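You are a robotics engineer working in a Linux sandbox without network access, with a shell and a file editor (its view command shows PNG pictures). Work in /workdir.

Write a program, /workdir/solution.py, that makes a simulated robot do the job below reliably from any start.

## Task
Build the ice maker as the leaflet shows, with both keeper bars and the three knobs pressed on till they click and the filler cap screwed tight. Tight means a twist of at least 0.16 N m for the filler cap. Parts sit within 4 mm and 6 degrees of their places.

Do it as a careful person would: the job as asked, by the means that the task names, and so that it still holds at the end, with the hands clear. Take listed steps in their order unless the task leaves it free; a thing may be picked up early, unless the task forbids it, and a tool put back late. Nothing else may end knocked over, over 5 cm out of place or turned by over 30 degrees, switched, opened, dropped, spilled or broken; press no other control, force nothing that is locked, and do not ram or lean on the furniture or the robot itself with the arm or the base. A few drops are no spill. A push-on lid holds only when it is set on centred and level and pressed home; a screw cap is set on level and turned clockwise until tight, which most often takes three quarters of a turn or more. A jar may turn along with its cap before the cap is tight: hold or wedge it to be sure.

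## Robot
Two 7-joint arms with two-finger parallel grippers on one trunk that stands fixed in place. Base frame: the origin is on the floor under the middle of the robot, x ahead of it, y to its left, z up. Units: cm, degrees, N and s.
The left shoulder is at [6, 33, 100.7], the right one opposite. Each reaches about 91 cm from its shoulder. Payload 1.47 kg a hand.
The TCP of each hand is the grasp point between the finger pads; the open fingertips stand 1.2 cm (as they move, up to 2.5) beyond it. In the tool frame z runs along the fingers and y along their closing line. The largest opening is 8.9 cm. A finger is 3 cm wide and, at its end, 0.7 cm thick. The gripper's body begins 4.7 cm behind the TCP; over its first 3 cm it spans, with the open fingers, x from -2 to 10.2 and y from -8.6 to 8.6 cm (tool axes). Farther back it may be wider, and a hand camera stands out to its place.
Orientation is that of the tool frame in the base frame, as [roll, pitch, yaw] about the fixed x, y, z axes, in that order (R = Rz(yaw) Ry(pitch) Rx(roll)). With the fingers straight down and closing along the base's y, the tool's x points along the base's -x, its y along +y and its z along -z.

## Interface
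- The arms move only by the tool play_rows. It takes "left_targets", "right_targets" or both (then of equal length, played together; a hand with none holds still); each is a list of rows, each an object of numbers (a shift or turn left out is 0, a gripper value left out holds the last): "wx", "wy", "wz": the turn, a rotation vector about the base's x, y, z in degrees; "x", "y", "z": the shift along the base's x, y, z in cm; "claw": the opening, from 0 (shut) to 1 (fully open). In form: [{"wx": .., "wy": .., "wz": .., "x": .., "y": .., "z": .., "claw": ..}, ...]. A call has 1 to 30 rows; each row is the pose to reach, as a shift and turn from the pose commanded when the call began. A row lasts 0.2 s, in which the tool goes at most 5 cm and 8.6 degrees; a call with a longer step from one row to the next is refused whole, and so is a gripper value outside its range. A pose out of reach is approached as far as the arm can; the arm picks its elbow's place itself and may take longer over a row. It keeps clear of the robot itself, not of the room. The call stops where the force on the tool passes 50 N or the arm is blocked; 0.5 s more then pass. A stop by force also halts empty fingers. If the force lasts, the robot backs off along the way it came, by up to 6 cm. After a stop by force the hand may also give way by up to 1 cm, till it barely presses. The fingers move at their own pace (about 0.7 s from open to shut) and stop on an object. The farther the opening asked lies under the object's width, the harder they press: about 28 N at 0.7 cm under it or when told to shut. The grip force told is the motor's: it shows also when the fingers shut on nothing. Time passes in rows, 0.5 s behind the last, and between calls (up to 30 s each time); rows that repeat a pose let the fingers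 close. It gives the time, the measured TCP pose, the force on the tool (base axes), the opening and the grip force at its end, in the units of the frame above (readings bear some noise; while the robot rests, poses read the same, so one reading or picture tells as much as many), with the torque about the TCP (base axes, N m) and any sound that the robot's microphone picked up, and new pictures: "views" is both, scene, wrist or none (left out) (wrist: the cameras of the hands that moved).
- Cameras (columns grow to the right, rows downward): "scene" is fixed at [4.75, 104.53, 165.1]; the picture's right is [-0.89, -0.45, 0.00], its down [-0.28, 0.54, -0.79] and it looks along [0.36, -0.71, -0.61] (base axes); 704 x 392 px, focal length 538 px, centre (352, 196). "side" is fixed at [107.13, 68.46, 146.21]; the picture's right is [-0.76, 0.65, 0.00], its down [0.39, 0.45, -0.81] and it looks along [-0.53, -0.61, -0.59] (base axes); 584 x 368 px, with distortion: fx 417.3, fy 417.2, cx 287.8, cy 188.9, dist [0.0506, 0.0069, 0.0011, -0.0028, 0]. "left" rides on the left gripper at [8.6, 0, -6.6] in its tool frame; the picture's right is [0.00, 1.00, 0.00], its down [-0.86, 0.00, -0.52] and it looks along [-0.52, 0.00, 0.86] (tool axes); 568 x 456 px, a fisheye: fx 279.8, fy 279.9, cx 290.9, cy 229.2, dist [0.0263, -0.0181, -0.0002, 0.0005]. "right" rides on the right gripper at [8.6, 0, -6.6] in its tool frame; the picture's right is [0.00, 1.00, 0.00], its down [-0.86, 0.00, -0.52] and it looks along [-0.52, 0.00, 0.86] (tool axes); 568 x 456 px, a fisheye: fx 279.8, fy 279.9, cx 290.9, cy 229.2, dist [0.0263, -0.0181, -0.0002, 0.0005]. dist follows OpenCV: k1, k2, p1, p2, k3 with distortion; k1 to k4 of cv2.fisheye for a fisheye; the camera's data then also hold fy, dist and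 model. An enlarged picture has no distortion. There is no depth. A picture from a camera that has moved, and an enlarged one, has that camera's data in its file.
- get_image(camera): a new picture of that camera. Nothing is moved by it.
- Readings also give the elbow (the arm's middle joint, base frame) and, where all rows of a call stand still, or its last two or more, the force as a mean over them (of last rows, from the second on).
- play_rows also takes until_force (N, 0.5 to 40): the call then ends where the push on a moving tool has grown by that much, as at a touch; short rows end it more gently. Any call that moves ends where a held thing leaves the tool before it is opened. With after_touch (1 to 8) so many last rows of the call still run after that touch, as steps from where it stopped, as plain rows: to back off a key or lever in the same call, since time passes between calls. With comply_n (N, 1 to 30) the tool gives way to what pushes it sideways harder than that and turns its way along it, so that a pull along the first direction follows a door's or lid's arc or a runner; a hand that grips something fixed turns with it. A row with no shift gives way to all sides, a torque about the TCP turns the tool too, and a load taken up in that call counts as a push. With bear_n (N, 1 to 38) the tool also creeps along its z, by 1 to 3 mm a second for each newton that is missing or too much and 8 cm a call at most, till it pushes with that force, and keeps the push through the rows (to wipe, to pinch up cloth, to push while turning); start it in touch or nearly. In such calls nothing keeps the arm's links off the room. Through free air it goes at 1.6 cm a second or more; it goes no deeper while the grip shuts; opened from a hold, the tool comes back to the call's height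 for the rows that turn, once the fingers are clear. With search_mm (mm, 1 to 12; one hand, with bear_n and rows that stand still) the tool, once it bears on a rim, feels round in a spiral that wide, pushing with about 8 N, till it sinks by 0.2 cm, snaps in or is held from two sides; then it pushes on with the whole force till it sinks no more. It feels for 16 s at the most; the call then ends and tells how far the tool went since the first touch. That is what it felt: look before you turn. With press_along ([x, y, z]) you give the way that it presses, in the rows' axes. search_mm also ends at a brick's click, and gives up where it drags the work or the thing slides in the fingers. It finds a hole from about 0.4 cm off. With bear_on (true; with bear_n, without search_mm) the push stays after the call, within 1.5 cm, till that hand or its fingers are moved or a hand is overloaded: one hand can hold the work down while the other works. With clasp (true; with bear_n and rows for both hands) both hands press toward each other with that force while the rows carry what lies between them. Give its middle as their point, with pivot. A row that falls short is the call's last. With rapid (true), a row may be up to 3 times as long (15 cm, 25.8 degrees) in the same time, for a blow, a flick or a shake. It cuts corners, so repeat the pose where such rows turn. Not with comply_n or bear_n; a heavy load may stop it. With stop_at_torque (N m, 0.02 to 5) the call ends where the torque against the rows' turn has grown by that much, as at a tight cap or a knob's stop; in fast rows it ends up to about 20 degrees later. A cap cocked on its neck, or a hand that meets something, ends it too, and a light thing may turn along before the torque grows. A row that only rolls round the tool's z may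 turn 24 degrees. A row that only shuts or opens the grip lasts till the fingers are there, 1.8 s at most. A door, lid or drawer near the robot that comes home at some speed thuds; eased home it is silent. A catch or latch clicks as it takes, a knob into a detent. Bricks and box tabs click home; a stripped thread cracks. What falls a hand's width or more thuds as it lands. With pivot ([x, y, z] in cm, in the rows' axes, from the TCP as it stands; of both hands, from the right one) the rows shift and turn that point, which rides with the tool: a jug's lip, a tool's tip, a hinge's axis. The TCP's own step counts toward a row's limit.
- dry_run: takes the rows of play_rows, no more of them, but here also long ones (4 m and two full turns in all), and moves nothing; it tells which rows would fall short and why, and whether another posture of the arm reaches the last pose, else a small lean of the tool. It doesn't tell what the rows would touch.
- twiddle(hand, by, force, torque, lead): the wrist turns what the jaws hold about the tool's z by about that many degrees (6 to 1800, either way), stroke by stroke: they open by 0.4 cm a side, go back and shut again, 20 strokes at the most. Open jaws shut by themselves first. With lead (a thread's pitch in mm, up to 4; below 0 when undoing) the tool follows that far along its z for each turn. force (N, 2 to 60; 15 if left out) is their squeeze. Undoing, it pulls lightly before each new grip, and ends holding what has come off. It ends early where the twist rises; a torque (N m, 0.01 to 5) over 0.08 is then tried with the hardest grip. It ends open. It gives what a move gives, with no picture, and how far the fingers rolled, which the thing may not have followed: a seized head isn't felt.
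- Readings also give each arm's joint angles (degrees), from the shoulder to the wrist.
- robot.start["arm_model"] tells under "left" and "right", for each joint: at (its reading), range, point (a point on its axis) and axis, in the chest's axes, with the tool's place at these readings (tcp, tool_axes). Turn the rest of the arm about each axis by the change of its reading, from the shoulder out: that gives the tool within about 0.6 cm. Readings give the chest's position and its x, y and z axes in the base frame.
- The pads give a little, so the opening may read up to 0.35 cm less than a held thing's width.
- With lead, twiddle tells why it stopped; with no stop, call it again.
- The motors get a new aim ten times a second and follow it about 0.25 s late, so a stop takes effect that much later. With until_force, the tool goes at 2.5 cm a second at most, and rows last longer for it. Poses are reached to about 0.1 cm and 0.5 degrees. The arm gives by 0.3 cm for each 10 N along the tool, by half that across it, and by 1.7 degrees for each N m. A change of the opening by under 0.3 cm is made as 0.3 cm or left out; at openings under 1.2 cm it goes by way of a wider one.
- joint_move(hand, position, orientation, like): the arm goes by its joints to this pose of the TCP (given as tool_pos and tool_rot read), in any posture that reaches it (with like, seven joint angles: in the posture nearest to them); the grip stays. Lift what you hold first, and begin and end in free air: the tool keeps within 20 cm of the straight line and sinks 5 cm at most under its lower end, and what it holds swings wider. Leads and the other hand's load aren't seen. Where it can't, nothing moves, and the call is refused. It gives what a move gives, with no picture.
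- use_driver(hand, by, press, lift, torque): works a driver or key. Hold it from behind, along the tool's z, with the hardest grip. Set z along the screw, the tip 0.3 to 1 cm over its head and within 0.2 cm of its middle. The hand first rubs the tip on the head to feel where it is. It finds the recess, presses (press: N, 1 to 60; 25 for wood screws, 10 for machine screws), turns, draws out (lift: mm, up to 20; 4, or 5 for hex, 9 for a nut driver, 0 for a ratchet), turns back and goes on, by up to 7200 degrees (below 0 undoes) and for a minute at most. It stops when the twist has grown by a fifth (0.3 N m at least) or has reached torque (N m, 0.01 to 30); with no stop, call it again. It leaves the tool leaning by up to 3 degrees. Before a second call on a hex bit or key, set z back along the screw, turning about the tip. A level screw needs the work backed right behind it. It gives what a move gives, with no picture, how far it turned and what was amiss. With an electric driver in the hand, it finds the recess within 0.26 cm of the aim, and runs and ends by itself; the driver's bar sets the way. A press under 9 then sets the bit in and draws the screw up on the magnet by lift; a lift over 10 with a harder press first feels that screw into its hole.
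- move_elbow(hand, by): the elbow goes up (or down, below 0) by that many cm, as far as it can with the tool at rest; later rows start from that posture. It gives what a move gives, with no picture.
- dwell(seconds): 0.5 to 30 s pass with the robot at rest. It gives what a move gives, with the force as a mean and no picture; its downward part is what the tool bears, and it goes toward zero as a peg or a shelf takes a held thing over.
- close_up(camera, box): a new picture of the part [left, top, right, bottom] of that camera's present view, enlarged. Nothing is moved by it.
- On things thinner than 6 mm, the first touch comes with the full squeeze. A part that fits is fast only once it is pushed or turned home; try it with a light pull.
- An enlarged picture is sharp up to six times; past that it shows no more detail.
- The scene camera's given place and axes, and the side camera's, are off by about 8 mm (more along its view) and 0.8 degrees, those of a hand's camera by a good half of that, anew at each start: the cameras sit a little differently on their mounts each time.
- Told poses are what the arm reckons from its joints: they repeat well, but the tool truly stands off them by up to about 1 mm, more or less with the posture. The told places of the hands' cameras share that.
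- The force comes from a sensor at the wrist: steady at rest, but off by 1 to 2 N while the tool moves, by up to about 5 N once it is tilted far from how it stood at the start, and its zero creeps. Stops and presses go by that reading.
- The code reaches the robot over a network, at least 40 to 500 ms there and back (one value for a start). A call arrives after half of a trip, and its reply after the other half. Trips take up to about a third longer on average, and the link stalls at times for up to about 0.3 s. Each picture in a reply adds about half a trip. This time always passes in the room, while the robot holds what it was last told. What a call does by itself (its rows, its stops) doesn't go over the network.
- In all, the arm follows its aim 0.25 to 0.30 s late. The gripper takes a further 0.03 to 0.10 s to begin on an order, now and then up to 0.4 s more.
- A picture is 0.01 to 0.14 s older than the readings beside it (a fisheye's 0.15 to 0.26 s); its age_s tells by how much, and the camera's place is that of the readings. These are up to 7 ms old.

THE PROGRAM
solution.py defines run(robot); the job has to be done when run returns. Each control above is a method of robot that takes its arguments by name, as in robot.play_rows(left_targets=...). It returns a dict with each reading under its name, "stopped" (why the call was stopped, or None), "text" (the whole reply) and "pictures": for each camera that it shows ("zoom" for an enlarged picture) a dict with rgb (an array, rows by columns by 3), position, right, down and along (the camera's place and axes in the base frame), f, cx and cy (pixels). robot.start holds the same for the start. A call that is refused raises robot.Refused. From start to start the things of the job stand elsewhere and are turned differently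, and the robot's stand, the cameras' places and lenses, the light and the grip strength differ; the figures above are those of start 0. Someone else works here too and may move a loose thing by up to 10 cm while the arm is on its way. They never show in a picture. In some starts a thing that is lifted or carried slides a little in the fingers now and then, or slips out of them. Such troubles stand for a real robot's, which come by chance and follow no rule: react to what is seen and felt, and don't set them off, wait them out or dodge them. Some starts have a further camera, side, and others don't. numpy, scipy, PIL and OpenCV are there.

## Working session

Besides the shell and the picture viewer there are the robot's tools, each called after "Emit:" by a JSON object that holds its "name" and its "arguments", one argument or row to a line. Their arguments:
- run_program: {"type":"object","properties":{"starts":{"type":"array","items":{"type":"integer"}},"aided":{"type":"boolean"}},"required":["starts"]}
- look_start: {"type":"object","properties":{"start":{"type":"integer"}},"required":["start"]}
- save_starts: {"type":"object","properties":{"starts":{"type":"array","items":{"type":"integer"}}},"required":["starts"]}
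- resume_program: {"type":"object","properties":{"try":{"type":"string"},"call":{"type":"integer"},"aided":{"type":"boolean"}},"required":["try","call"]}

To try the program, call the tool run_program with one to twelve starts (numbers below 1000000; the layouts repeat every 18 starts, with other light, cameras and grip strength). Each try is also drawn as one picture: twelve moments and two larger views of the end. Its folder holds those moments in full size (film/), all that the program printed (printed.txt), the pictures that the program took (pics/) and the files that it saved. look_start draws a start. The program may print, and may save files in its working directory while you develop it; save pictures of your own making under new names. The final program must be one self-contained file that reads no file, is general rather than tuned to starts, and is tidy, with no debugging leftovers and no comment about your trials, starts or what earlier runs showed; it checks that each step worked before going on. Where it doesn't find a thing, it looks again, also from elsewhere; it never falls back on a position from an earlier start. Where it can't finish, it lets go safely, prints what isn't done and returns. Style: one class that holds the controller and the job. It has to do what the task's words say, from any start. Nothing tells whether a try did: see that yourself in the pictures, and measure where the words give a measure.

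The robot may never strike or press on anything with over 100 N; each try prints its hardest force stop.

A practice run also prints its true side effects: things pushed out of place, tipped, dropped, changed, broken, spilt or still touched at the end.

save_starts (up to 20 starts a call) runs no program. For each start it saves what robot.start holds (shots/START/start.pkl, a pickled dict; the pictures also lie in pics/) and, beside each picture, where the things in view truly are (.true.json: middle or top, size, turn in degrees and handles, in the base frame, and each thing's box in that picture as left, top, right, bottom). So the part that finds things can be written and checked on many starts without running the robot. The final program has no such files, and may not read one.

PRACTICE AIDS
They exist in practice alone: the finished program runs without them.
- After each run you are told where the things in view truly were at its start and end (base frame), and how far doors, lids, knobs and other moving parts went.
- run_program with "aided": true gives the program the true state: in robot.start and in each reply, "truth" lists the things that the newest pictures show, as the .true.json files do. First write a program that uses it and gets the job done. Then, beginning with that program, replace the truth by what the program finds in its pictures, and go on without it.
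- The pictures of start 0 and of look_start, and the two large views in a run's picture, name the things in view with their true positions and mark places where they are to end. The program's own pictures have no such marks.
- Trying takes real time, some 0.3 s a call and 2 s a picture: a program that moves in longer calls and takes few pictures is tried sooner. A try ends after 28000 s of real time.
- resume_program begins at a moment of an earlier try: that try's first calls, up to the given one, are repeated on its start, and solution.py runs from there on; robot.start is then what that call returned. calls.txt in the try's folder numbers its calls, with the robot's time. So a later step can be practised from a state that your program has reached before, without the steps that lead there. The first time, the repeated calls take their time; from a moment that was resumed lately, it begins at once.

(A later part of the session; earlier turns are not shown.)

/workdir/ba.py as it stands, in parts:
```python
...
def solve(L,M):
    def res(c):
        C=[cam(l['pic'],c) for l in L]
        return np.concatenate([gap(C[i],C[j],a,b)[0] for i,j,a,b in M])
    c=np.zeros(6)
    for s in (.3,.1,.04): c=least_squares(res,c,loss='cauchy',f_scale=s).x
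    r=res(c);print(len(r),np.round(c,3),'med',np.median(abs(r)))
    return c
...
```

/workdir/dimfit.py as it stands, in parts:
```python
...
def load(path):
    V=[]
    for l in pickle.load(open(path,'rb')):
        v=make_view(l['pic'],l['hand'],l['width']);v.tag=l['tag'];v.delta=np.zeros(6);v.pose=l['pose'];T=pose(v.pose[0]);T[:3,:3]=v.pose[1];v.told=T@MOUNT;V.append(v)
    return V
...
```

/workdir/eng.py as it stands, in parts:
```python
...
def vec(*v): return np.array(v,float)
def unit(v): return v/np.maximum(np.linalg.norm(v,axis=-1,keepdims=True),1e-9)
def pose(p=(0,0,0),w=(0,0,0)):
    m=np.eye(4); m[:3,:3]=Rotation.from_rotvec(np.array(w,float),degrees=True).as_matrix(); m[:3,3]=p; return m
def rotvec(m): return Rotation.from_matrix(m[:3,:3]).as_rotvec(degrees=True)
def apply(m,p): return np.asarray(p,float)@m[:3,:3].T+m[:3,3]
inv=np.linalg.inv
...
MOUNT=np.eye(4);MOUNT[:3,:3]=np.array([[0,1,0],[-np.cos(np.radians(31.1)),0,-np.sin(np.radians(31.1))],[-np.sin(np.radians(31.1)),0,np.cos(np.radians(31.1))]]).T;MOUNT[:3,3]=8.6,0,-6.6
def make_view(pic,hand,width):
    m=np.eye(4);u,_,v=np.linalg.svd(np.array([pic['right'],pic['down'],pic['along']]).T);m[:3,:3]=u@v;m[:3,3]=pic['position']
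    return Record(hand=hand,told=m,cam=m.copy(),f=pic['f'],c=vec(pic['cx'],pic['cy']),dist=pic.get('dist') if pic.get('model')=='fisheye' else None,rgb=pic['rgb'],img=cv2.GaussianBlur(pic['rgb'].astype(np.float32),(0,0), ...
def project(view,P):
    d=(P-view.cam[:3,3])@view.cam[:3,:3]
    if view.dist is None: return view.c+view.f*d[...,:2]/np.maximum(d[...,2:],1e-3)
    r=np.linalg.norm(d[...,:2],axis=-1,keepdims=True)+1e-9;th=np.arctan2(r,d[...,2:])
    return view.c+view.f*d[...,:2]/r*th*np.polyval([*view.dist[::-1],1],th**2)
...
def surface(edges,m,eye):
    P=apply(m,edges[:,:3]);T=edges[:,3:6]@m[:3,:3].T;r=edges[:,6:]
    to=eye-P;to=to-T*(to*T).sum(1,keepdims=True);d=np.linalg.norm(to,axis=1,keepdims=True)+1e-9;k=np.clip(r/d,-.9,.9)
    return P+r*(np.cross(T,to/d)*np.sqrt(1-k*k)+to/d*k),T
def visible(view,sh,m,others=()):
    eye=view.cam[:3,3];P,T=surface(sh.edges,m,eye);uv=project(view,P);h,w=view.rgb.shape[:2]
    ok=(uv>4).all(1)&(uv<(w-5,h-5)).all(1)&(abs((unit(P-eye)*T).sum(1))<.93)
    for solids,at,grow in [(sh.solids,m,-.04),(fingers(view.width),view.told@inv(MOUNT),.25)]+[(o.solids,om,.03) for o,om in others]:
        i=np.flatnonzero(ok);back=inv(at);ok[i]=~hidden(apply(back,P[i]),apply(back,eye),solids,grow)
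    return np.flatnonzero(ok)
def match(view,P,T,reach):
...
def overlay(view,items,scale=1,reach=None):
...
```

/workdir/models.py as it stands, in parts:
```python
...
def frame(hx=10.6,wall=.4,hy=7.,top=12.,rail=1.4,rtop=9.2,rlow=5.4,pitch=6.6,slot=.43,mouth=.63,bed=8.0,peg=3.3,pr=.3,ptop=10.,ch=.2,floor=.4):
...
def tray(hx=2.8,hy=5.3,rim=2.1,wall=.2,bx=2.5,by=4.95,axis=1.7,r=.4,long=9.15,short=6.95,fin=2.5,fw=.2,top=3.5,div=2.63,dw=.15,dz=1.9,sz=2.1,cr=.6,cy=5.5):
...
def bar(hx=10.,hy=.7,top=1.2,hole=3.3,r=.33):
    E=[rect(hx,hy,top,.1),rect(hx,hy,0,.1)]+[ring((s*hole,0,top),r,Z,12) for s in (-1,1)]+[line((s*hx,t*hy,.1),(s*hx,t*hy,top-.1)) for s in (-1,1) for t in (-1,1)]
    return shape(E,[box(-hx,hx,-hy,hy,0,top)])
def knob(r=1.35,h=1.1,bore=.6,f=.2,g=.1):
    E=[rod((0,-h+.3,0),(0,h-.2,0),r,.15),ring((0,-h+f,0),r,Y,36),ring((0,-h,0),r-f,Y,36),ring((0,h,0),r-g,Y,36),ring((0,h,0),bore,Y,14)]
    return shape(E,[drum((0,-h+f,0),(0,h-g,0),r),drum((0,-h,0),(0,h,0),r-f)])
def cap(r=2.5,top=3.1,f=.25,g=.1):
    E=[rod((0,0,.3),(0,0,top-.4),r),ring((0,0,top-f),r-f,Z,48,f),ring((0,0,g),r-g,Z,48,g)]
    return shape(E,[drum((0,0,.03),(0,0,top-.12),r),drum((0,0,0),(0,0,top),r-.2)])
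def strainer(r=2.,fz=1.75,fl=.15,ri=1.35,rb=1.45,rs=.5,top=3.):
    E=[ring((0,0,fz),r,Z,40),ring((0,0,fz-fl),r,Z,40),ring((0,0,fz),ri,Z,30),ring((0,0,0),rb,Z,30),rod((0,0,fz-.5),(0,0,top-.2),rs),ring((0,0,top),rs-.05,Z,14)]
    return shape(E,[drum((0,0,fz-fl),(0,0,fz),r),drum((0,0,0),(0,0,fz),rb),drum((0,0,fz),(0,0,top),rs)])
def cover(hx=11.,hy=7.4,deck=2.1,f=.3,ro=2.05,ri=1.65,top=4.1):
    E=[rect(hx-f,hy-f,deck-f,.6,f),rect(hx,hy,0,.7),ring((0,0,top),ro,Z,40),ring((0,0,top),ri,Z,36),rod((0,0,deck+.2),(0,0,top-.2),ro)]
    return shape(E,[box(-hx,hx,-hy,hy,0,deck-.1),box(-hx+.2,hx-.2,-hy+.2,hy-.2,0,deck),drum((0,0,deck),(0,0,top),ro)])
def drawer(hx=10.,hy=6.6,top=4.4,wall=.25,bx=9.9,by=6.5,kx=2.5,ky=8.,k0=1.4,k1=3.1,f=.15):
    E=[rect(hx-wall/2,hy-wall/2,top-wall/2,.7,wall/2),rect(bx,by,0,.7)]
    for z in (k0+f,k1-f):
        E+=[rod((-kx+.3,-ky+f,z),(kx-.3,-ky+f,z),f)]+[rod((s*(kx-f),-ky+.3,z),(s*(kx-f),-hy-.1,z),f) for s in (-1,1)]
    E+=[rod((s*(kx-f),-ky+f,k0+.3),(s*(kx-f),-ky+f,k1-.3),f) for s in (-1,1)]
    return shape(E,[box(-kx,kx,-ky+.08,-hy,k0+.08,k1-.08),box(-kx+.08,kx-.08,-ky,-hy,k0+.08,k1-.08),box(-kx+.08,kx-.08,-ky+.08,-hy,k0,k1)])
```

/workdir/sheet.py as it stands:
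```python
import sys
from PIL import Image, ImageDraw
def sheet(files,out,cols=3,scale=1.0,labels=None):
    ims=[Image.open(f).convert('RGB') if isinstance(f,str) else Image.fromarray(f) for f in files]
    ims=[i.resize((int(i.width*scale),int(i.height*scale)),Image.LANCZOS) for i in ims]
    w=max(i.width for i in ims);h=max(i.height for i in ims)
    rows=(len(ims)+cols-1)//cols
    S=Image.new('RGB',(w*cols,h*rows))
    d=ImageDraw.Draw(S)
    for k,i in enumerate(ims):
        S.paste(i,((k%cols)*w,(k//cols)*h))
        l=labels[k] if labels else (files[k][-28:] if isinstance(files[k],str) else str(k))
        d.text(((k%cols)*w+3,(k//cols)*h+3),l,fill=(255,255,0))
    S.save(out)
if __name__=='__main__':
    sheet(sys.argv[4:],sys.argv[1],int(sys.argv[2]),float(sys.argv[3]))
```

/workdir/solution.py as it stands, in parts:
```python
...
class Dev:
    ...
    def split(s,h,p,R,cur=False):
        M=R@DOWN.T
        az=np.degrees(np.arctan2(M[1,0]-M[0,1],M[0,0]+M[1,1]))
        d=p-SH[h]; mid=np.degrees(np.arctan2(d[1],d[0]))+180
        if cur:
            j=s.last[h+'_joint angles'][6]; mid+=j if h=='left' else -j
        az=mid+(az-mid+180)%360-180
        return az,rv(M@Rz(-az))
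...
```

View /workdir/v/a.png

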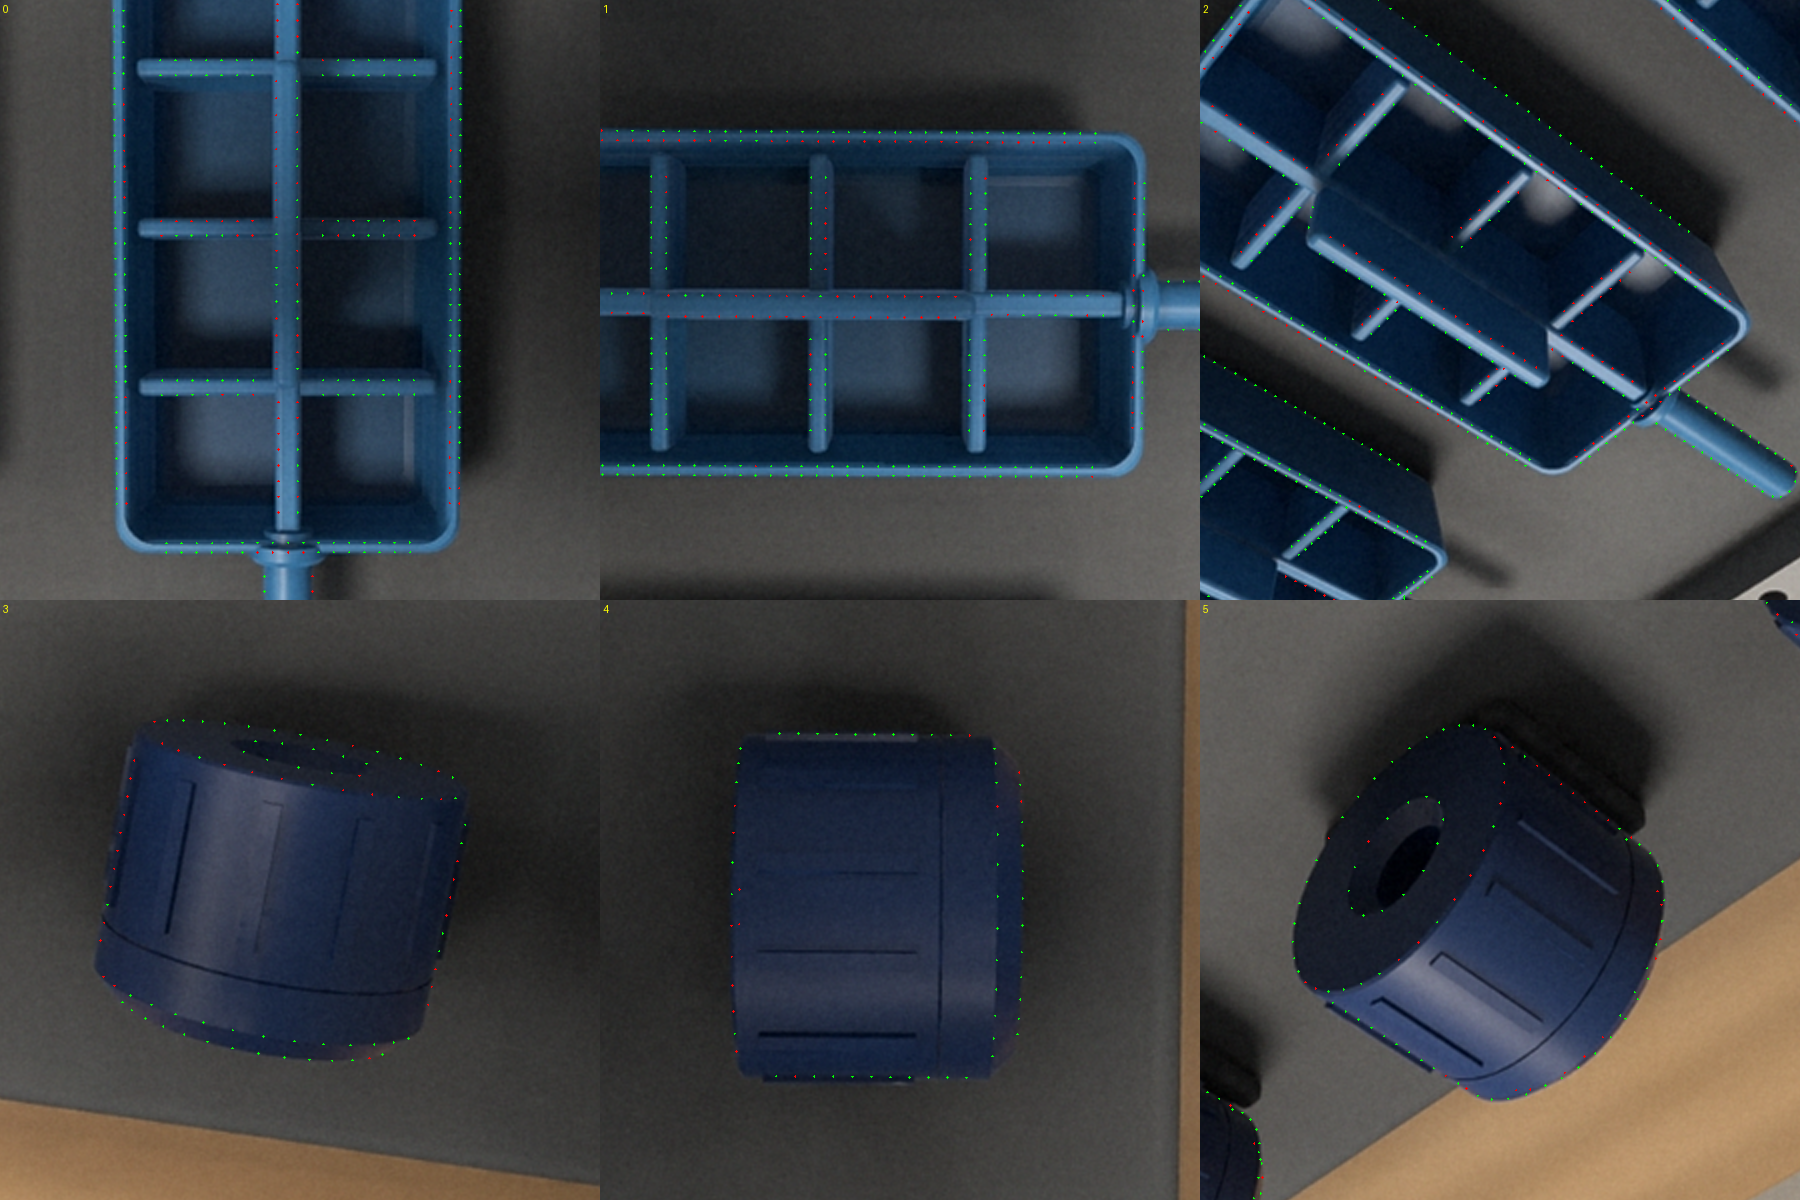

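```bash
cd /workdir
cat > ctl.py <<'E'
DOWN=np.diag([-1.,1,-1,1])
def upright(p,az,lean=0,roll=0): return pose(p,Z*az)@pose(w=Y*lean)@pose(w=X*roll)@DOWN
def moved(m,d): m=m.copy();m[:3,3]+=d;return m
def between(a,b,f):
    m=pose(w=rotvec(b@inv(a))*f)@a;m[:3,3]=a[:3,3]+(b[:3,3]-a[:3,3])*f;return m
SWIVEL={'left':15.,'right':28.}
SEED={'left':[-50,15,50,110,-10,70,0],'right':[-100,-28,110,110,28,65,0]}
class Ctl:
    def __init__(s,robot):
        s.robot=robot;s.state=robot.start;s.mount={h:MOUNT.copy() for h in ('left','right')};s.log=[]
        s.model=robot.start.get('arm_model') or pickle.loads(ARM)
        s.lens={h:Record(f=279.8,c=vec(290.9,229.2),dist=vec(0.0263,-0.0181,-0.0002,0.0005)) for h in s.mount}
    def tool(s,h):
        m=pose(s.state[h+'_tool_pos']);m[:3,:3]=Rotation.from_euler('xyz',s.state[h+'_tool_rot'],degrees=True).as_matrix();return m
    def chain(s,h,q):
        a=s.model[h];m=pose(s.state['chest position']);P=[];A=[]
        for at,p,ax,qq in zip(a['at'],a['point'],a['axis'],q):
            P.append(apply(m,p));A.append(m[:3,:3]@ax);m=m@pose(p,unit(vec(*ax))*(qq-at))@pose(-vec(*p))
        t=pose(a['tcp']);u,_,v=np.linalg.svd(np.array(a['tool_axes']).T);t[:3,:3]=u@v
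        return np.array(P),np.array(A),m@t
    def swivel(s,P):
        u=unit(P[4]-P[0]);up=unit(Z-u*u[2]);e=P[3]-P[0]
        return np.degrees(np.arctan2(e@np.cross(up,u),e@up))
    def ik(s,h,goal,q=None,sw=None):
        sw=SWIVEL[h] if sw is None else sw
        q=vec(*(SEED[h] if q is None else q))
        for _ in range(80):
            P,A,m=s.chain(h,q);w=rotvec(goal@inv(m))
            spin=w@A[6]
            if abs(spin)>20: q[6]+=spin;continue
            J=np.r_[np.cross(A,m[:3,3]-P).T,30*A.T];e=np.r_[goal[:3,3]-m[:3,3],30*np.radians(w)]
            s0=s.swivel(P);g=np.zeros(7)
            for j in range(4):
                Q=P.copy();Q[j+1:]+=1e-4*np.cross(A[j],P[j+1:]-P[j]);g[j]=np.radians(s.swivel(Q)-s0)/1e-4
            J=np.r_[J,[10*g]];e=np.r_[e,10*np.radians(sw-s0)]
            if abs(e).max()<.03: q[6]=(q[6]+180)%360-180;return q
            d=np.degrees(np.linalg.solve(J.T@J+.5*np.eye(7),J.T@e));q+=d*min(1,15/abs(d).max())
        return None
    def say(s,h,tag=''):
        L=s.state
        print(tag,h,L[h+'_tool_pos'],L[h+'_tool_rot'],'F',L[h+'_contact_force'],'T',L[h+'_torque'],'w',L[h+'_gripper_width'],L[h+'_grasp_force'],'t',L['t'],[l for l in L['text'].split('\n') if not l.startswith(('left_','right_','chest','t:')) and 'joints allow' not in l] or '')
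    def swing(s,h,goal,sw=None):
        q=s.ik(h,goal,sw=sw)
        s.state=s.robot.joint_move(hand=h,position=goal[:3,3].tolist(),orientation=Rotation.from_matrix(goal[:3,:3]).as_euler('xyz',degrees=True).tolist(),like=q.tolist())
        s.say(h,'swing %s %s'%(q.round(),s.state[h+'_joint angles']))
    def slide(s,h,goal=None,step=3.,turn=7.,hold=1,claw=None,tag='slide',**kw):
        now=s.tool(h);goal=now if goal is None else goal
        n=int(max(1,np.ceil(np.linalg.norm(goal[:3,3]-now[:3,3])/step),np.ceil(np.linalg.norm(rotvec(goal@inv(now)))/turn)));n=min(n,30-hold)
        rows=[]
        for f in [*(np.arange(1,n+1)/n)]+[1]*hold:
            m=between(now,goal,f);r=dict(zip(('x','y','z','wx','wy','wz'),map(float,[*(m[:3,3]-now[:3,3]),*rotvec(m@inv(now))])))
            if claw is not None: r['claw']=float(claw/8.9)
            rows.append(r)
        s.state=s.robot.play_rows(**{h+'_targets':rows},**kw);s.say(h,tag);return s.state
    def shift(s,h,d,**kw): return s.slide(h,moved(s.tool(h),d),**kw)
    def settle(s,h,goal,**kw):
        s.slide(h,goal,**kw)
        for _ in range(3):
            t=s.tool(h)
            if np.linalg.norm(t[:3,3]-goal[:3,3])<.04 and np.linalg.norm(rotvec(goal@inv(t)))<.2: break
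            s.slide(h,goal,tag='settle')
    def grip(s,h,w):
        s.state=s.robot.play_rows(**{h+'_targets':[{'claw':float(np.clip(w/8.9,0,1))}]});s.say(h,'grip')
    def look(s,h,centre,radius,tag=''):
        L=s.lens[h];L.cam=s.tool(h)@s.mount[h];uv=project(L,vec(*centre));half=max(48,280*np.arctan(radius/np.linalg.norm(L.cam[:3,3]-centre)))
        lo=np.clip(uv-half,0,(568-96,456-96));hi=np.clip(uv+half,96,(568,456))
        r=s.robot.close_up(camera=h,box=[int(x) for x in (*lo,*hi)]);pic=r['pictures']['zoom']
        v=make_view(pic,h,s.state[h+'_gripper_width']);v.told=s.tool(h)@MOUNT;v.cam=s.tool(h)@s.mount[h]
        s.log.append(dict(tag=tag,hand=h,pic=pic,pose=(s.tool(h)[:3,3],s.tool(h)[:3,:3]),width=v.width,truth=r.get('truth')));return v
    def save(s): pickle.dump(s.log,open('log.pkl','wb'))
    def refine(s,views,sh,m,sig=(1,1,.05,.2,.2,5),reaches=(12,8,5,3,2),others=(),tag=''):
        m0=m.copy();m=m.copy()
        for reach in reaches:
            H=np.diag(1/vec(*sig)**2);b=-H@np.r_[m[:3,3]-m0[:3,3],rotvec(m@inv(m0))];good=[]
            for v in views:
                eye=v.cam[:3,3];i=visible(v,sh,m,others);P,T=surface(sh.edges[i],m,eye);uv,nn,d,w=match(v,P,T,reach)
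                G=np.stack([((project(v,P+1e-4*e)-uv)*nn).sum(1)/1e-4 for e in np.eye(3)],1);good+=list((abs(d)<1.2)&(w>.1))
                w=w/(1+(d/(.2*reach+.2))**2);J=np.c_[G,np.radians(np.cross(P-m[:3,3],G))];H+=J.T@(J*w[:,None]);b+=J.T@(w*d)
            x=np.linalg.solve(H,b);p=m[:3,3]+x[:3];m=pose(w=x[3:])@m;m[:3,3]=p
        print('FIT',tag,m[:3,3].round(3),rotvec(m).round(2),'moved',(m[:3,3]-m0[:3,3]).round(3),rotvec(m@inv(m0)).round(2),'good %.2f of %d'%(np.mean(good),len(good)))
        s.n=getattr(s,'n',0)+1;cv2.imwrite('fit%02d_%s.png'%(s.n,tag),overlay(views[0],[(sh,m)])[...,::-1])
        return m
FRAME=frame(mouth=.68);TRAY=tray(rim=2.18,wall=.15,by=4.9,axis=1.75,short=6.93,fw=.16,div=2.61,dw=.12,dz=2.06,sz=2.16);BAR=bar();KNOB=knob(r=1.37,bore=.61,g=.02)
CAP=cap(top=3.03,f=.23,g=.01);STRAINER=strainer(r=1.96,fl=.19,rb=1.4);COVER=cover(deck=2.06,ro=2.09,ri=1.66,top=3.93);DRAWER=drawer(top=4.38,bx=9.93,kx=2.46,ky=7.96,f=.1)
def start1(robot):
    c=Ctl(robot)
    for h,m in {'left':vec(0.022,0.148,-0.414,0.045,0.345,-0.224),'right':vec(0.17,0.118,0.067,0.345,0.073,-0.244)}.items(): c.mount[h]=MOUNT@pose(m[:3],m[3:])
    return c
E
cat > mk.sh <<'E'
#!/bin/bash
cd /workdir
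{ echo "import pickle"; python3 -c "
import pickle;print('ARM=',pickle.dumps(pickle.load(open('shots/1/start.pkl','rb'))['arm_model']))"; cat eng.py; tail -n +2 models.py; cat ctl.py $1; } > solution.py
E
chmod +x mk.sh
cat > e5.py <<'E'
def run(robot):
    c=start1(robot);h='left'
    c.swing('right',upright((40,-30,105),180))
    F=pose((51.204,10.74,74),Z*-25.02)
    G=upright((0,6.3,8.7),180)
    c.swing(h,moved(F@G,Z*10));c.grip(h,4.5)
    c.slide(h,F@G,until_force=8)
    c.grip(h,0)
    c.shift(h,Z*2,step=.5,hold=3)
    v=c.look(h,F[:3,3]+Z*8,13);c.refine([v],FRAME,moved(F,Z*2),sig=(1,1,1,5,5,5),reaches=(20,16,12,8,5,3,2),tag='heldframe')
    c.shift(h,Z*3,step=1,hold=3)
    F2=pose((51,9,74),Z*-90)
    c.slide(h,moved(F2@G,Z*5),turn=5,hold=2)
    v=c.look(h,F2[:3,3]+Z*13,13);c.refine([v],FRAME,moved(F2,Z*5),sig=(1,1,1,5,5,5),reaches=(20,16,12,8,5,3,2),tag='heldframe')
    c.slide(h,moved(F2@G,Z*-.2),step=.3,until_force=5)
    c.grip(h,4.5);c.shift(h,Z*12)
    # drawer
    D=pose((40.588,43.54,74.8),Z*98.07);G=upright((0,-7.15,3.6),0)
    c.swing(h,moved(D@G,Z*15));c.grip(h,4)
    c.slide(h,moved(D@G,Z*3));c.slide(h,D@G,until_force=8);c.grip(h,0)
    c.shift(h,Z*4,step=1,hold=3)
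    v=c.look(h,D[:3,3]+Z*6,14);D1=c.refine([v],DRAWER,moved(D,Z*4),sig=(1,1,1,5,5,5),tag='helddrawer')
    held=inv(c.tool(h))@D1
    c.shift(h,Z*10)
    c.swing(h,F2@pose((0,-15.2,15))@inv(held))
    v=c.look(h,F2[:3,3]+Z*6,15);F2=c.refine([v],FRAME,F2,reaches=(20,16,12,8,5,3,2),tag='frame')
    c.slide(h,F2@pose((0,-15.2,2))@inv(held))
    v=c.look(h,apply(F2,(0,-12,4)),18);D1=c.refine([v],DRAWER,c.tool(h)@held,sig=(1,1,1,5,5,5),tag='helddrawer');held=inv(c.tool(h))@D1
    F2=c.refine([v],FRAME,F2,tag='frame')
    c.settle(h,F2@pose((0,-14.4,.7))@inv(held))
    c.slide(h,F2@pose((0,-9,.7))@inv(held),step=.5,until_force=5)
    c.slide(h,F2@pose((0,-5.5,.7))@inv(held),step=.5,until_force=5)
    c.look(h,apply(F2,(0,-8,4)),18);robot.get_image(camera='side')
    c.slide(h,F2@pose((0,-5.5,.42))@inv(held),step=.2,until_force=3)
    c.grip(h,3);c.shift(h,Z*12);c.grip(h,8.9)
    P=lambda y:F2@upright((0,y-2.1,3.3),270,35)
    c.swing(h,moved(P(-14.5),Z*12));c.slide(h,P(-14.5))
    c.look(h,apply(F2,(0,-8,4)),14)
    c.slide(h,P(-8),step=.5,until_force=6);c.slide(h,P(-6.3),step=.2,until_force=6,hold=3)
    v=c.look(h,apply(F2,(0,-3,4)),14);robot.get_image(camera='side')
    c.slide(h,P(-10));c.shift(h,Z*14)
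    v=c.look(h,apply(F2,(0,-3,4)),14);F2=c.refine([v],FRAME,F2,tag='frame');c.refine([v],DRAWER,F2@pose((0,0,.4)),others=[(FRAME,F2)],tag='drawer')
    c.save()
E
./mk.sh e5.py
```

```text
(no output)
```

Emit:
{"name": "run_program", "arguments": {
  "starts": [1],
  "aided": true
}}

```text
start 1: the program ran to its end; ended at 86 s after 47 calls; force stops 0; side effects: none; picture: runs/007_start1/film.png
truly, at the start (base frame, cm): ice maker frame middle [51.2, 10.7, 80.0], turned -25.0 degrees; ice drawer middle [41.3, 43.6, 77.0], turned 98.0 degrees; ice tray middle [58.1, -9.2, 76.5], turned -90.0 degrees; ice tray middle [58.1, -18.0, 76.5], turned -90.0 degrees; ice tray middle [58.2, -26.8, 76.5], turned -90.0 degrees; ice maker cover middle [59.6, 35.6, 76.8], turned -95.0 degrees; water strainer middle [36.5, -23.0, 76.3], turned -90.0 degrees; keeper bar middle [46.6, -18.0, 75.4], turned -90.0 degrees; keeper bar middle [42.4, -18.0, 75.4], turned -90.0 degrees; twist knob middle [36.2, -6.2, 76.2], turned -90.0 degrees; twist knob middle [36.2, -11.8, 76.2], turned -90.0 degrees; twist knob middle [36.2, -17.4, 76.2], turned -90.0 degrees; filler cap middle [35.0, -29.8, 76.3], turned -170.0 degrees; ice maker parts board middle [50.0, -18.0, 74.5], turned -90.0 degrees; ice maker leaflet middle [83.5, 14.9, 87.3], turned -95.0 degrees; ice maker top board middle [50.7, 36.4, 74.4], turned -95.0 degrees
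truly, at the end (base frame, cm): ice maker frame middle [54.5, 8.8, 80.0], turned -91.0 degrees; ice drawer middle [50.5, 8.9, 76.7], turned -91.0 degrees; ice tray middle [58.1, -9.2, 76.5], turned -90.0 degrees; ice tray middle [58.1, -18.0, 76.5], turned -90.0 degrees; ice tray middle [58.2, -26.8, 76.5], turned -90.0 degrees; ice maker cover middle [59.6, 35.6, 76.8], turned -95.0 degrees; water strainer middle [36.5, -23.0, 76.3], turned -90.0 degrees; keeper bar middle [46.6, -18.0, 75.4], turned -90.0 degrees; keeper bar middle [42.4, -18.0, 75.4], turned -90.0 degrees; twist knob middle [36.2, -6.2, 76.2], turned -90.0 degrees; twist knob middle [36.2, -11.8, 76.2], turned -90.0 degrees; twist knob middle [36.2, -17.4, 76.2], turned -90.0 degrees; filler cap middle [35.0, -29.8, 76.3], turned -170.0 degrees; ice maker parts board middle [50.0, -18.0, 74.5], turned -90.0 degrees; ice maker top board middle [50.7, 36.4, 74.4], turned -95.0 degrees; ice maker leaflet middle [83.5, 14.9, 87.3], turned -95.0 degrees

slide left [28.79, 9.39, 79.71] [-179.2, -0.6, 89.7] F [-0.2, 0.0, -1.1] T [0.0, 0.06, 0.0] w 1.68 28.6 t 53.6 
FIT helddrawer [35.737  9.259 75.958] [  0.62  -0.24 -90.54] moved [-0.045 -0.009 -0.022] [-0.1  -0.48 -0.43] good 0.62 of 558
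FIT frame [51.165  8.907 74.008] [  0.13  -0.39 -90.97] moved [ 0.169 -0.167 -0.008] [-0.06 -0.35 -0.67] good 0.79 of 380
slide left [29.78, 9.31, 78.43] [-178.9, 0.1, 89.2] F [0.0, 0.1, -1.1] T [-0.03, 0.07, 0.0] w 1.68 28.5 t 55.1 
settle left [29.82, 9.36, 78.42] [-179.2, -0.2, 89.2] F [-0.1, 0.0, -1.2] T [0.0, 0.05, -0.01] w 1.68 27.6 t 56.2 
settle left [29.83, 9.36, 78.42] [-179.2, -0.1, 89.2] F [-0.2, 0.0, -1.1] T [0.0, 0.05, 0.0] w 1.68 27.6 t 57.4 
settle left [29.83, 9.36, 78.39] [-178.8, -0.6, 89.2] F [-0.1, 0.1, -1.1] T [-0.01, 0.06, 0.0] w 1.68 28.3 t 58.6 
slide left [35.28, 9.29, 78.38] [-179.1, -0.1, 89.1] F [0.0, 0.2, 0.1] T [0.09, -0.08, 0.0] w 1.68 27.8 t 61.7 
slide left [38.72, 9.18, 78.41] [-178.9, -0.1, 89.7] F [-0.7, 0.1, 0.7] T [0.16, -0.18, 0.05] w 1.68 27.8 t 64.1 
slide left [38.77, 9.18, 78.25] [-179.4, -0.2, 89.2] F [0.0, 0.0, 1.8] T [0.05, -0.34, 0.04] w 1.68 28.2 t 66.1 
grip left [38.72, 9.23, 78.18] [-178.7, -0.3, 89.2] F [-0.1, 0.2, 0.2] T [-0.03, -0.01, 0.01] w 3.04 0.1 t 67.2 
slide left [38.72, 9.25, 90.2] [-178.7, -0.3, 89.2] F [0.0, 0.1, 0.0] T [-0.02, 0.0, 0.0] w 3.04 0.2 t 68.9 
grip left [38.73, 9.25, 90.2] [-178.7, -0.3, 89.2] F [0.2, 0.1, 0.1] T [-0.02, 0.02, 0.0] w 8.88 0.1 t 70.2 
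swing [-100.   27.  149.  160.  -71.   42.  103.] [-94.9, 28.9, 144.1, 159.2, -73.0, 44.3, 104.0] left [34.55, 9.19, 89.21] [179.8, -35.5, -0.9] F [0.1, 0.0, -0.2] T [-0.01, 0.03, -0.01] w 8.88 0.0 t 72.4 
slide left [34.5, 9.23, 77.22] [179.7, -35.2, -0.8] F [0.2, 0.0, 0.2] T [0.01, 0.05, -0.01] w 8.88 0.1 t 74.2 
slide left [41.1, 9.14, 77.27] [179.7, -35.2, -0.8] F [-0.1, 0.0, -0.1] T [-0.01, -0.01, -0.02] w 8.88 0.0 t 78.2 
slide left [42.73, 9.0, 77.21] [-180.0, -35.6, -1.0] F [-0.1, 0.1, 0.1] T [-0.01, 0.01, -0.03] w 8.88 0.0 t 81.3 
slide left [39.08, 9.13, 77.26] [179.7, -35.1, -0.8] F [0.1, 0.0, 0.0] T [0.0, 0.03, -0.02] w 8.88 0.1 t 83.3 
slide left [39.03, 9.08, 91.29] [179.7, -35.0, -0.8] F [0.2, 0.1, -0.1] T [-0.01, 0.04, -0.03] w 8.88 0.0 t 85.2 
FIT frame [51.311  8.906 73.967] [  0.35  -0.57 -91.03] moved [ 0.146 -0.001 -0.041] [ 0.02 -0.26 -0.06] good 0.36 of 970
FIT drawer [51.325  8.928 74.455] [  0.53  -0.93 -91.04] moved [0.019 0.021 0.089] [-0.12 -0.34 -0.02] good 0.68 of 362
```

```bash
cd /workdir; cat runs/007_start1/printed.txt; python3 sheet.py v/a.png 4 0.8 runs/007_start1/fit*.png runs/007_start1/pics/0[1-9]*side.png
```

```text
swing [-41. -34.  35. 128.  19.  82. -14.] [-41.0, -35.0, 34.8, 128.4, 19.3, 81.6, -14.2] right [39.93, -30.02, 104.96] [179.9, -0.3, 0.0] F [0.1, 0.0, -0.2] T [0.01, 0.02, 0.0] w 8.88 0.1 t 4.2 
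swing [-35.  16.  58. 112. -16.  60.   6.] [-32.7, 15.7, 56.0, 112.1, -14.9, 59.9, 5.1] left [53.86, 16.42, 92.68] [179.9, 0.1, -24.7] F [-0.1, 0.0, 0.1] T [0.01, -0.01, 0.0] w 8.88 0.0 t 8.1 
grip left [53.84, 16.43, 92.67] [179.9, 0.1, -24.8] F [0.0, 0.0, 0.1] T [0.0, 0.0, 0.0] w 4.44 0.1 t 9.5 
slide left [53.91, 16.46, 82.71] [179.9, 0.1, -25.2] F [-0.1, 0.0, 0.2] T [-0.01, -0.01, 0.01] w 4.44 0.0 t 14.4 
grip left [53.88, 16.43, 82.7] [-179.8, -0.1, -25.3] F [0.7, -0.4, 0.1] T [0.03, -0.13, 0.03] w 1.4 28.5 t 15.7 
slide left [53.87, 16.46, 84.68] [-179.8, -0.2, -25.3] F [-0.2, 0.0, -3.2] T [0.16, -0.1, 0.01] w 1.4 28.3 t 17.9 
FIT heldframe [51.195 10.764 75.905] [ -0.18   0.04 -25.23] moved [-0.009  0.024 -0.095] [-0.17  0.08 -0.21] good 0.83 of 556
slide left [53.86, 16.48, 87.75] [180.0, 0.0, -25.2] F [0.1, 0.1, -3.2] T [0.16, -0.07, 0.0] w 1.4 28.3 t 20.3 
slide left [57.34, 8.95, 87.64] [-179.7, -0.3, -89.8] F [0.0, 0.1, -3.1] T [-0.01, -0.18, 0.01] w 1.4 28.1 t 24.0 
FIT heldframe [50.965  8.897 78.768] [ -0.71   0.27 -89.49] moved [-0.035 -0.103 -0.232] [-0.28  0.63  0.51] good 0.81 of 507
slide left [57.33, 9.03, 82.69] [179.9, -0.1, -90.2] F [-0.8, 0.3, 0.9] T [-0.15, -0.14, -0.06] w 1.4 27.9 t 29.0 
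grip left [57.3, 9.04, 82.71] [179.9, 0.0, -90.2] F [-0.1, 0.1, 0.1] T [-0.03, -0.01, 0.01] w 4.44 0.1 t 30.7 
slide left [57.25, 9.03, 94.58] [179.8, 0.2, -90.3] F [-0.1, 0.1, 0.0] T [-0.03, -0.01, 0.01] w 4.44 0.1 t 32.4 
swing [-123.   14.  111.  128.  -16.   59.  -85.] [-118.9, 17.8, 107.8, 127.6, -19.8, 59.4, -81.7] left [47.67, 44.51, 93.35] [-179.9, 0.1, -81.8] F [0.1, -0.1, 0.0] T [0.0, 0.01, 0.01] w 4.44 0.0 t 35.3 
grip left [47.69, 44.51, 93.37] [-179.9, 0.1, -81.8] F [0.1, 0.1, 0.1] T [-0.02, 0.01, 0.01] w 3.96 0.0 t 36.2 
slide left [47.64, 44.6, 81.41] [-180.0, 0.1, -81.8] F [0.0, 0.0, 0.2] T [0.0, 0.0, 0.01] w 3.96 0.1 t 37.9 
slide left [47.64, 44.46, 78.41] [179.8, -0.3, -82.2] F [0.0, 0.1, 0.0] T [-0.01, 0.0, 0.01] w 3.96 0.0 t 40.1 
grip left [47.64, 44.48, 78.42] [179.8, -0.3, -82.2] F [0.1, 0.4, 0.4] T [0.05, 0.04, -0.02] w 1.73 27.8 t 41.4 
slide left [47.69, 44.52, 82.43] [180.0, -0.3, -82.2] F [0.0, 0.1, -1.3] T [-0.01, -0.08, 0.0] w 1.68 28.3 t 43.5 
FIT helddrawer [40.697 43.669 78.798] [ 0.61  0.76 97.98] moved [ 0.109  0.129 -0.002] [-0.16  0.85 -0.09] good 0.73 of 526
slide left [47.68, 44.5, 92.44] [179.9, -0.4, -82.2] F [-0.2, 0.1, -1.3] T [-0.01, -0.1, 0.0] w 1.68 27.5 t 45.8 
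swing [-104.   27.  152.  147.  -14.   59.  148.] [-100.6, 28.5, 148.8, 146.6, -15.8, 59.9, 149.3] left [28.86, 9.14, 92.8] [-179.1, 0.0, 89.8] F [0.1, 0.2, -1.2] T [-0.02, 0.09, 0.01] w 1.68 28.4 t 51.2 
FIT frame [50.996  9.074 74.016] [-1.00e-01 -7.00e-02 -9.03e+01] moved [-0.004  0.074  0.016] [-0.11  0.02 -0.31] good 0.54 of 945
slide left [28.79, 9.39, 79.71] [-179.2, -0.6, 89.7] F [-0.2, 0.0, -1.1] T [0.0, 0.06, 0.0] w 1.68 28.6 t 53.6 
FIT helddrawer [35.737  9.259 75.958] [  0.62  -0.24 -90.54] moved [-0.045 -0.009 -0.022] [-0.1  -0.48 -0.43] good 0.62 of 558
FIT frame [51.165  8.907 74.008] [  0.13  -0.39 -90.97] moved [ 0.169 -0.167 -0.008] [-0.06 -0.35 -0.67] good 0.79 of 380
slide left [29.78, 9.31, 78.43] [-178.9, 0.1, 89.2] F [0.0, 0.1, -1.1] T [-0.03, 0.07, 0.0] w 1.68 28.5 t 55.1 
settle left [29.82, 9.36, 78.42] [-179.2, -0.2, 89.2] F [-0.1, 0.0, -1.2] T [0.0, 0.05, -0.01] w 1.68 27.6 t 56.2 
settle left [29.83, 9.36, 78.42] [-179.2, -0.1, 89.2] F [-0.2, 0.0, -1.1] T [0.0, 0.05, 0.0] w 1.68 27.6 t 57.4 
settle left [29.83, 9.36, 78.39] [-178.8, -0.6, 89.2] F [-0.1, 0.1, -1.1] T [-0.01, 0.06, 0.0] w 1.68 28.3 t 58.6 
slide left [35.28, 9.29, 78.38] [-179.1, -0.1, 89.1] F [0.0, 0.2, 0.1] T [0.09, -0.08, 0.0] w 1.68 27.8 t 61.7 
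slide left [38.72, 9.18, 78.41] [-178.9, -0.1, 89.7] F [-0.7, 0.1, 0.7] T [0.16, -0.18, 0.05] w 1.68 27.8 t 64.1 
slide left [38.77, 9.18, 78.25] [-179.4, -0.2, 89.2] F [0.0, 0.0, 1.8] T [0.05, -0.34, 0.04] w 1.68 28.2 t 66.1 
grip left [38.72, 9.23, 78.18] [-178.7, -0.3, 89.2] F [-0.1, 0.2, 0.2] T [-0.03, -0.01, 0.01] w 3.04 0.1 t 67.2 
slide left [38.72, 9.25, 90.2] [-178.7, -0.3, 89.2] F [0.0, 0.1, 0.0] T [-0.02, 0.0, 0.0] w 3.04 0.2 t 68.9 
grip left [38.73, 9.25, 90.2] [-178.7, -0.3, 89.2] F [0.2, 0.1, 0.1] T [-0.02, 0.02, 0.0] w 8.88 0.1 t 70.2 
swing [-100.   27.  149.  160.  -71.   42.  103.] [-94.9, 28.9, 144.1, 159.2, -73.0, 44.3, 104.0] left [34.55, 9.19, 89.21] [179.8, -35.5, -0.9] F [0.1, 0.0, -0.2] T [-0.01, 0.03, -0.01] w 8.88 0.0 t 72.4 
slide left [34.5, 9.23, 77.22] [179.7, -35.2, -0.8] F [0.2, 0.0, 0.2] T [0.01, 0.05, -0.01] w 8.88 0.1 t 74.2 
slide left [41.1, 9.14, 77.27] [179.7, -35.2, -0.8] F [-0.1, 0.0, -0.1] T [-0.01, -0.01, -0.02] w 8.88 0.0 t 78.2 
slide left [42.73, 9.0, 77.21] [-180.0, -35.6, -1.0] F [-0.1, 0.1, 0.1] T [-0.01, 0.01, -0.03] w 8.88 0.0 t 81.3 
slide left [39.08, 9.13, 77.26] [179.7, -35.1, -0.8] F [0.1, 0.0, 0.0] T [0.0, 0.03, -0.02] w 8.88 0.1 t 83.3 
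slide left [39.03, 9.08, 91.29] [179.7, -35.0, -0.8] F [0.2, 0.1, -0.1] T [-0.01, 0.04, -0.03] w 8.88 0.0 t 85.2 
FIT frame [51.311  8.906 73.967] [  0.35  -0.57 -91.03] moved [ 0.146 -0.001 -0.041] [ 0.02 -0.26 -0.06] good 0.36 of 970
FIT drawer [51.325  8.928 74.455] [  0.53  -0.93 -91.04] moved [0.019 0.021 0.089] [-0.12 -0.34 -0.02] good 0.68 of 362
```

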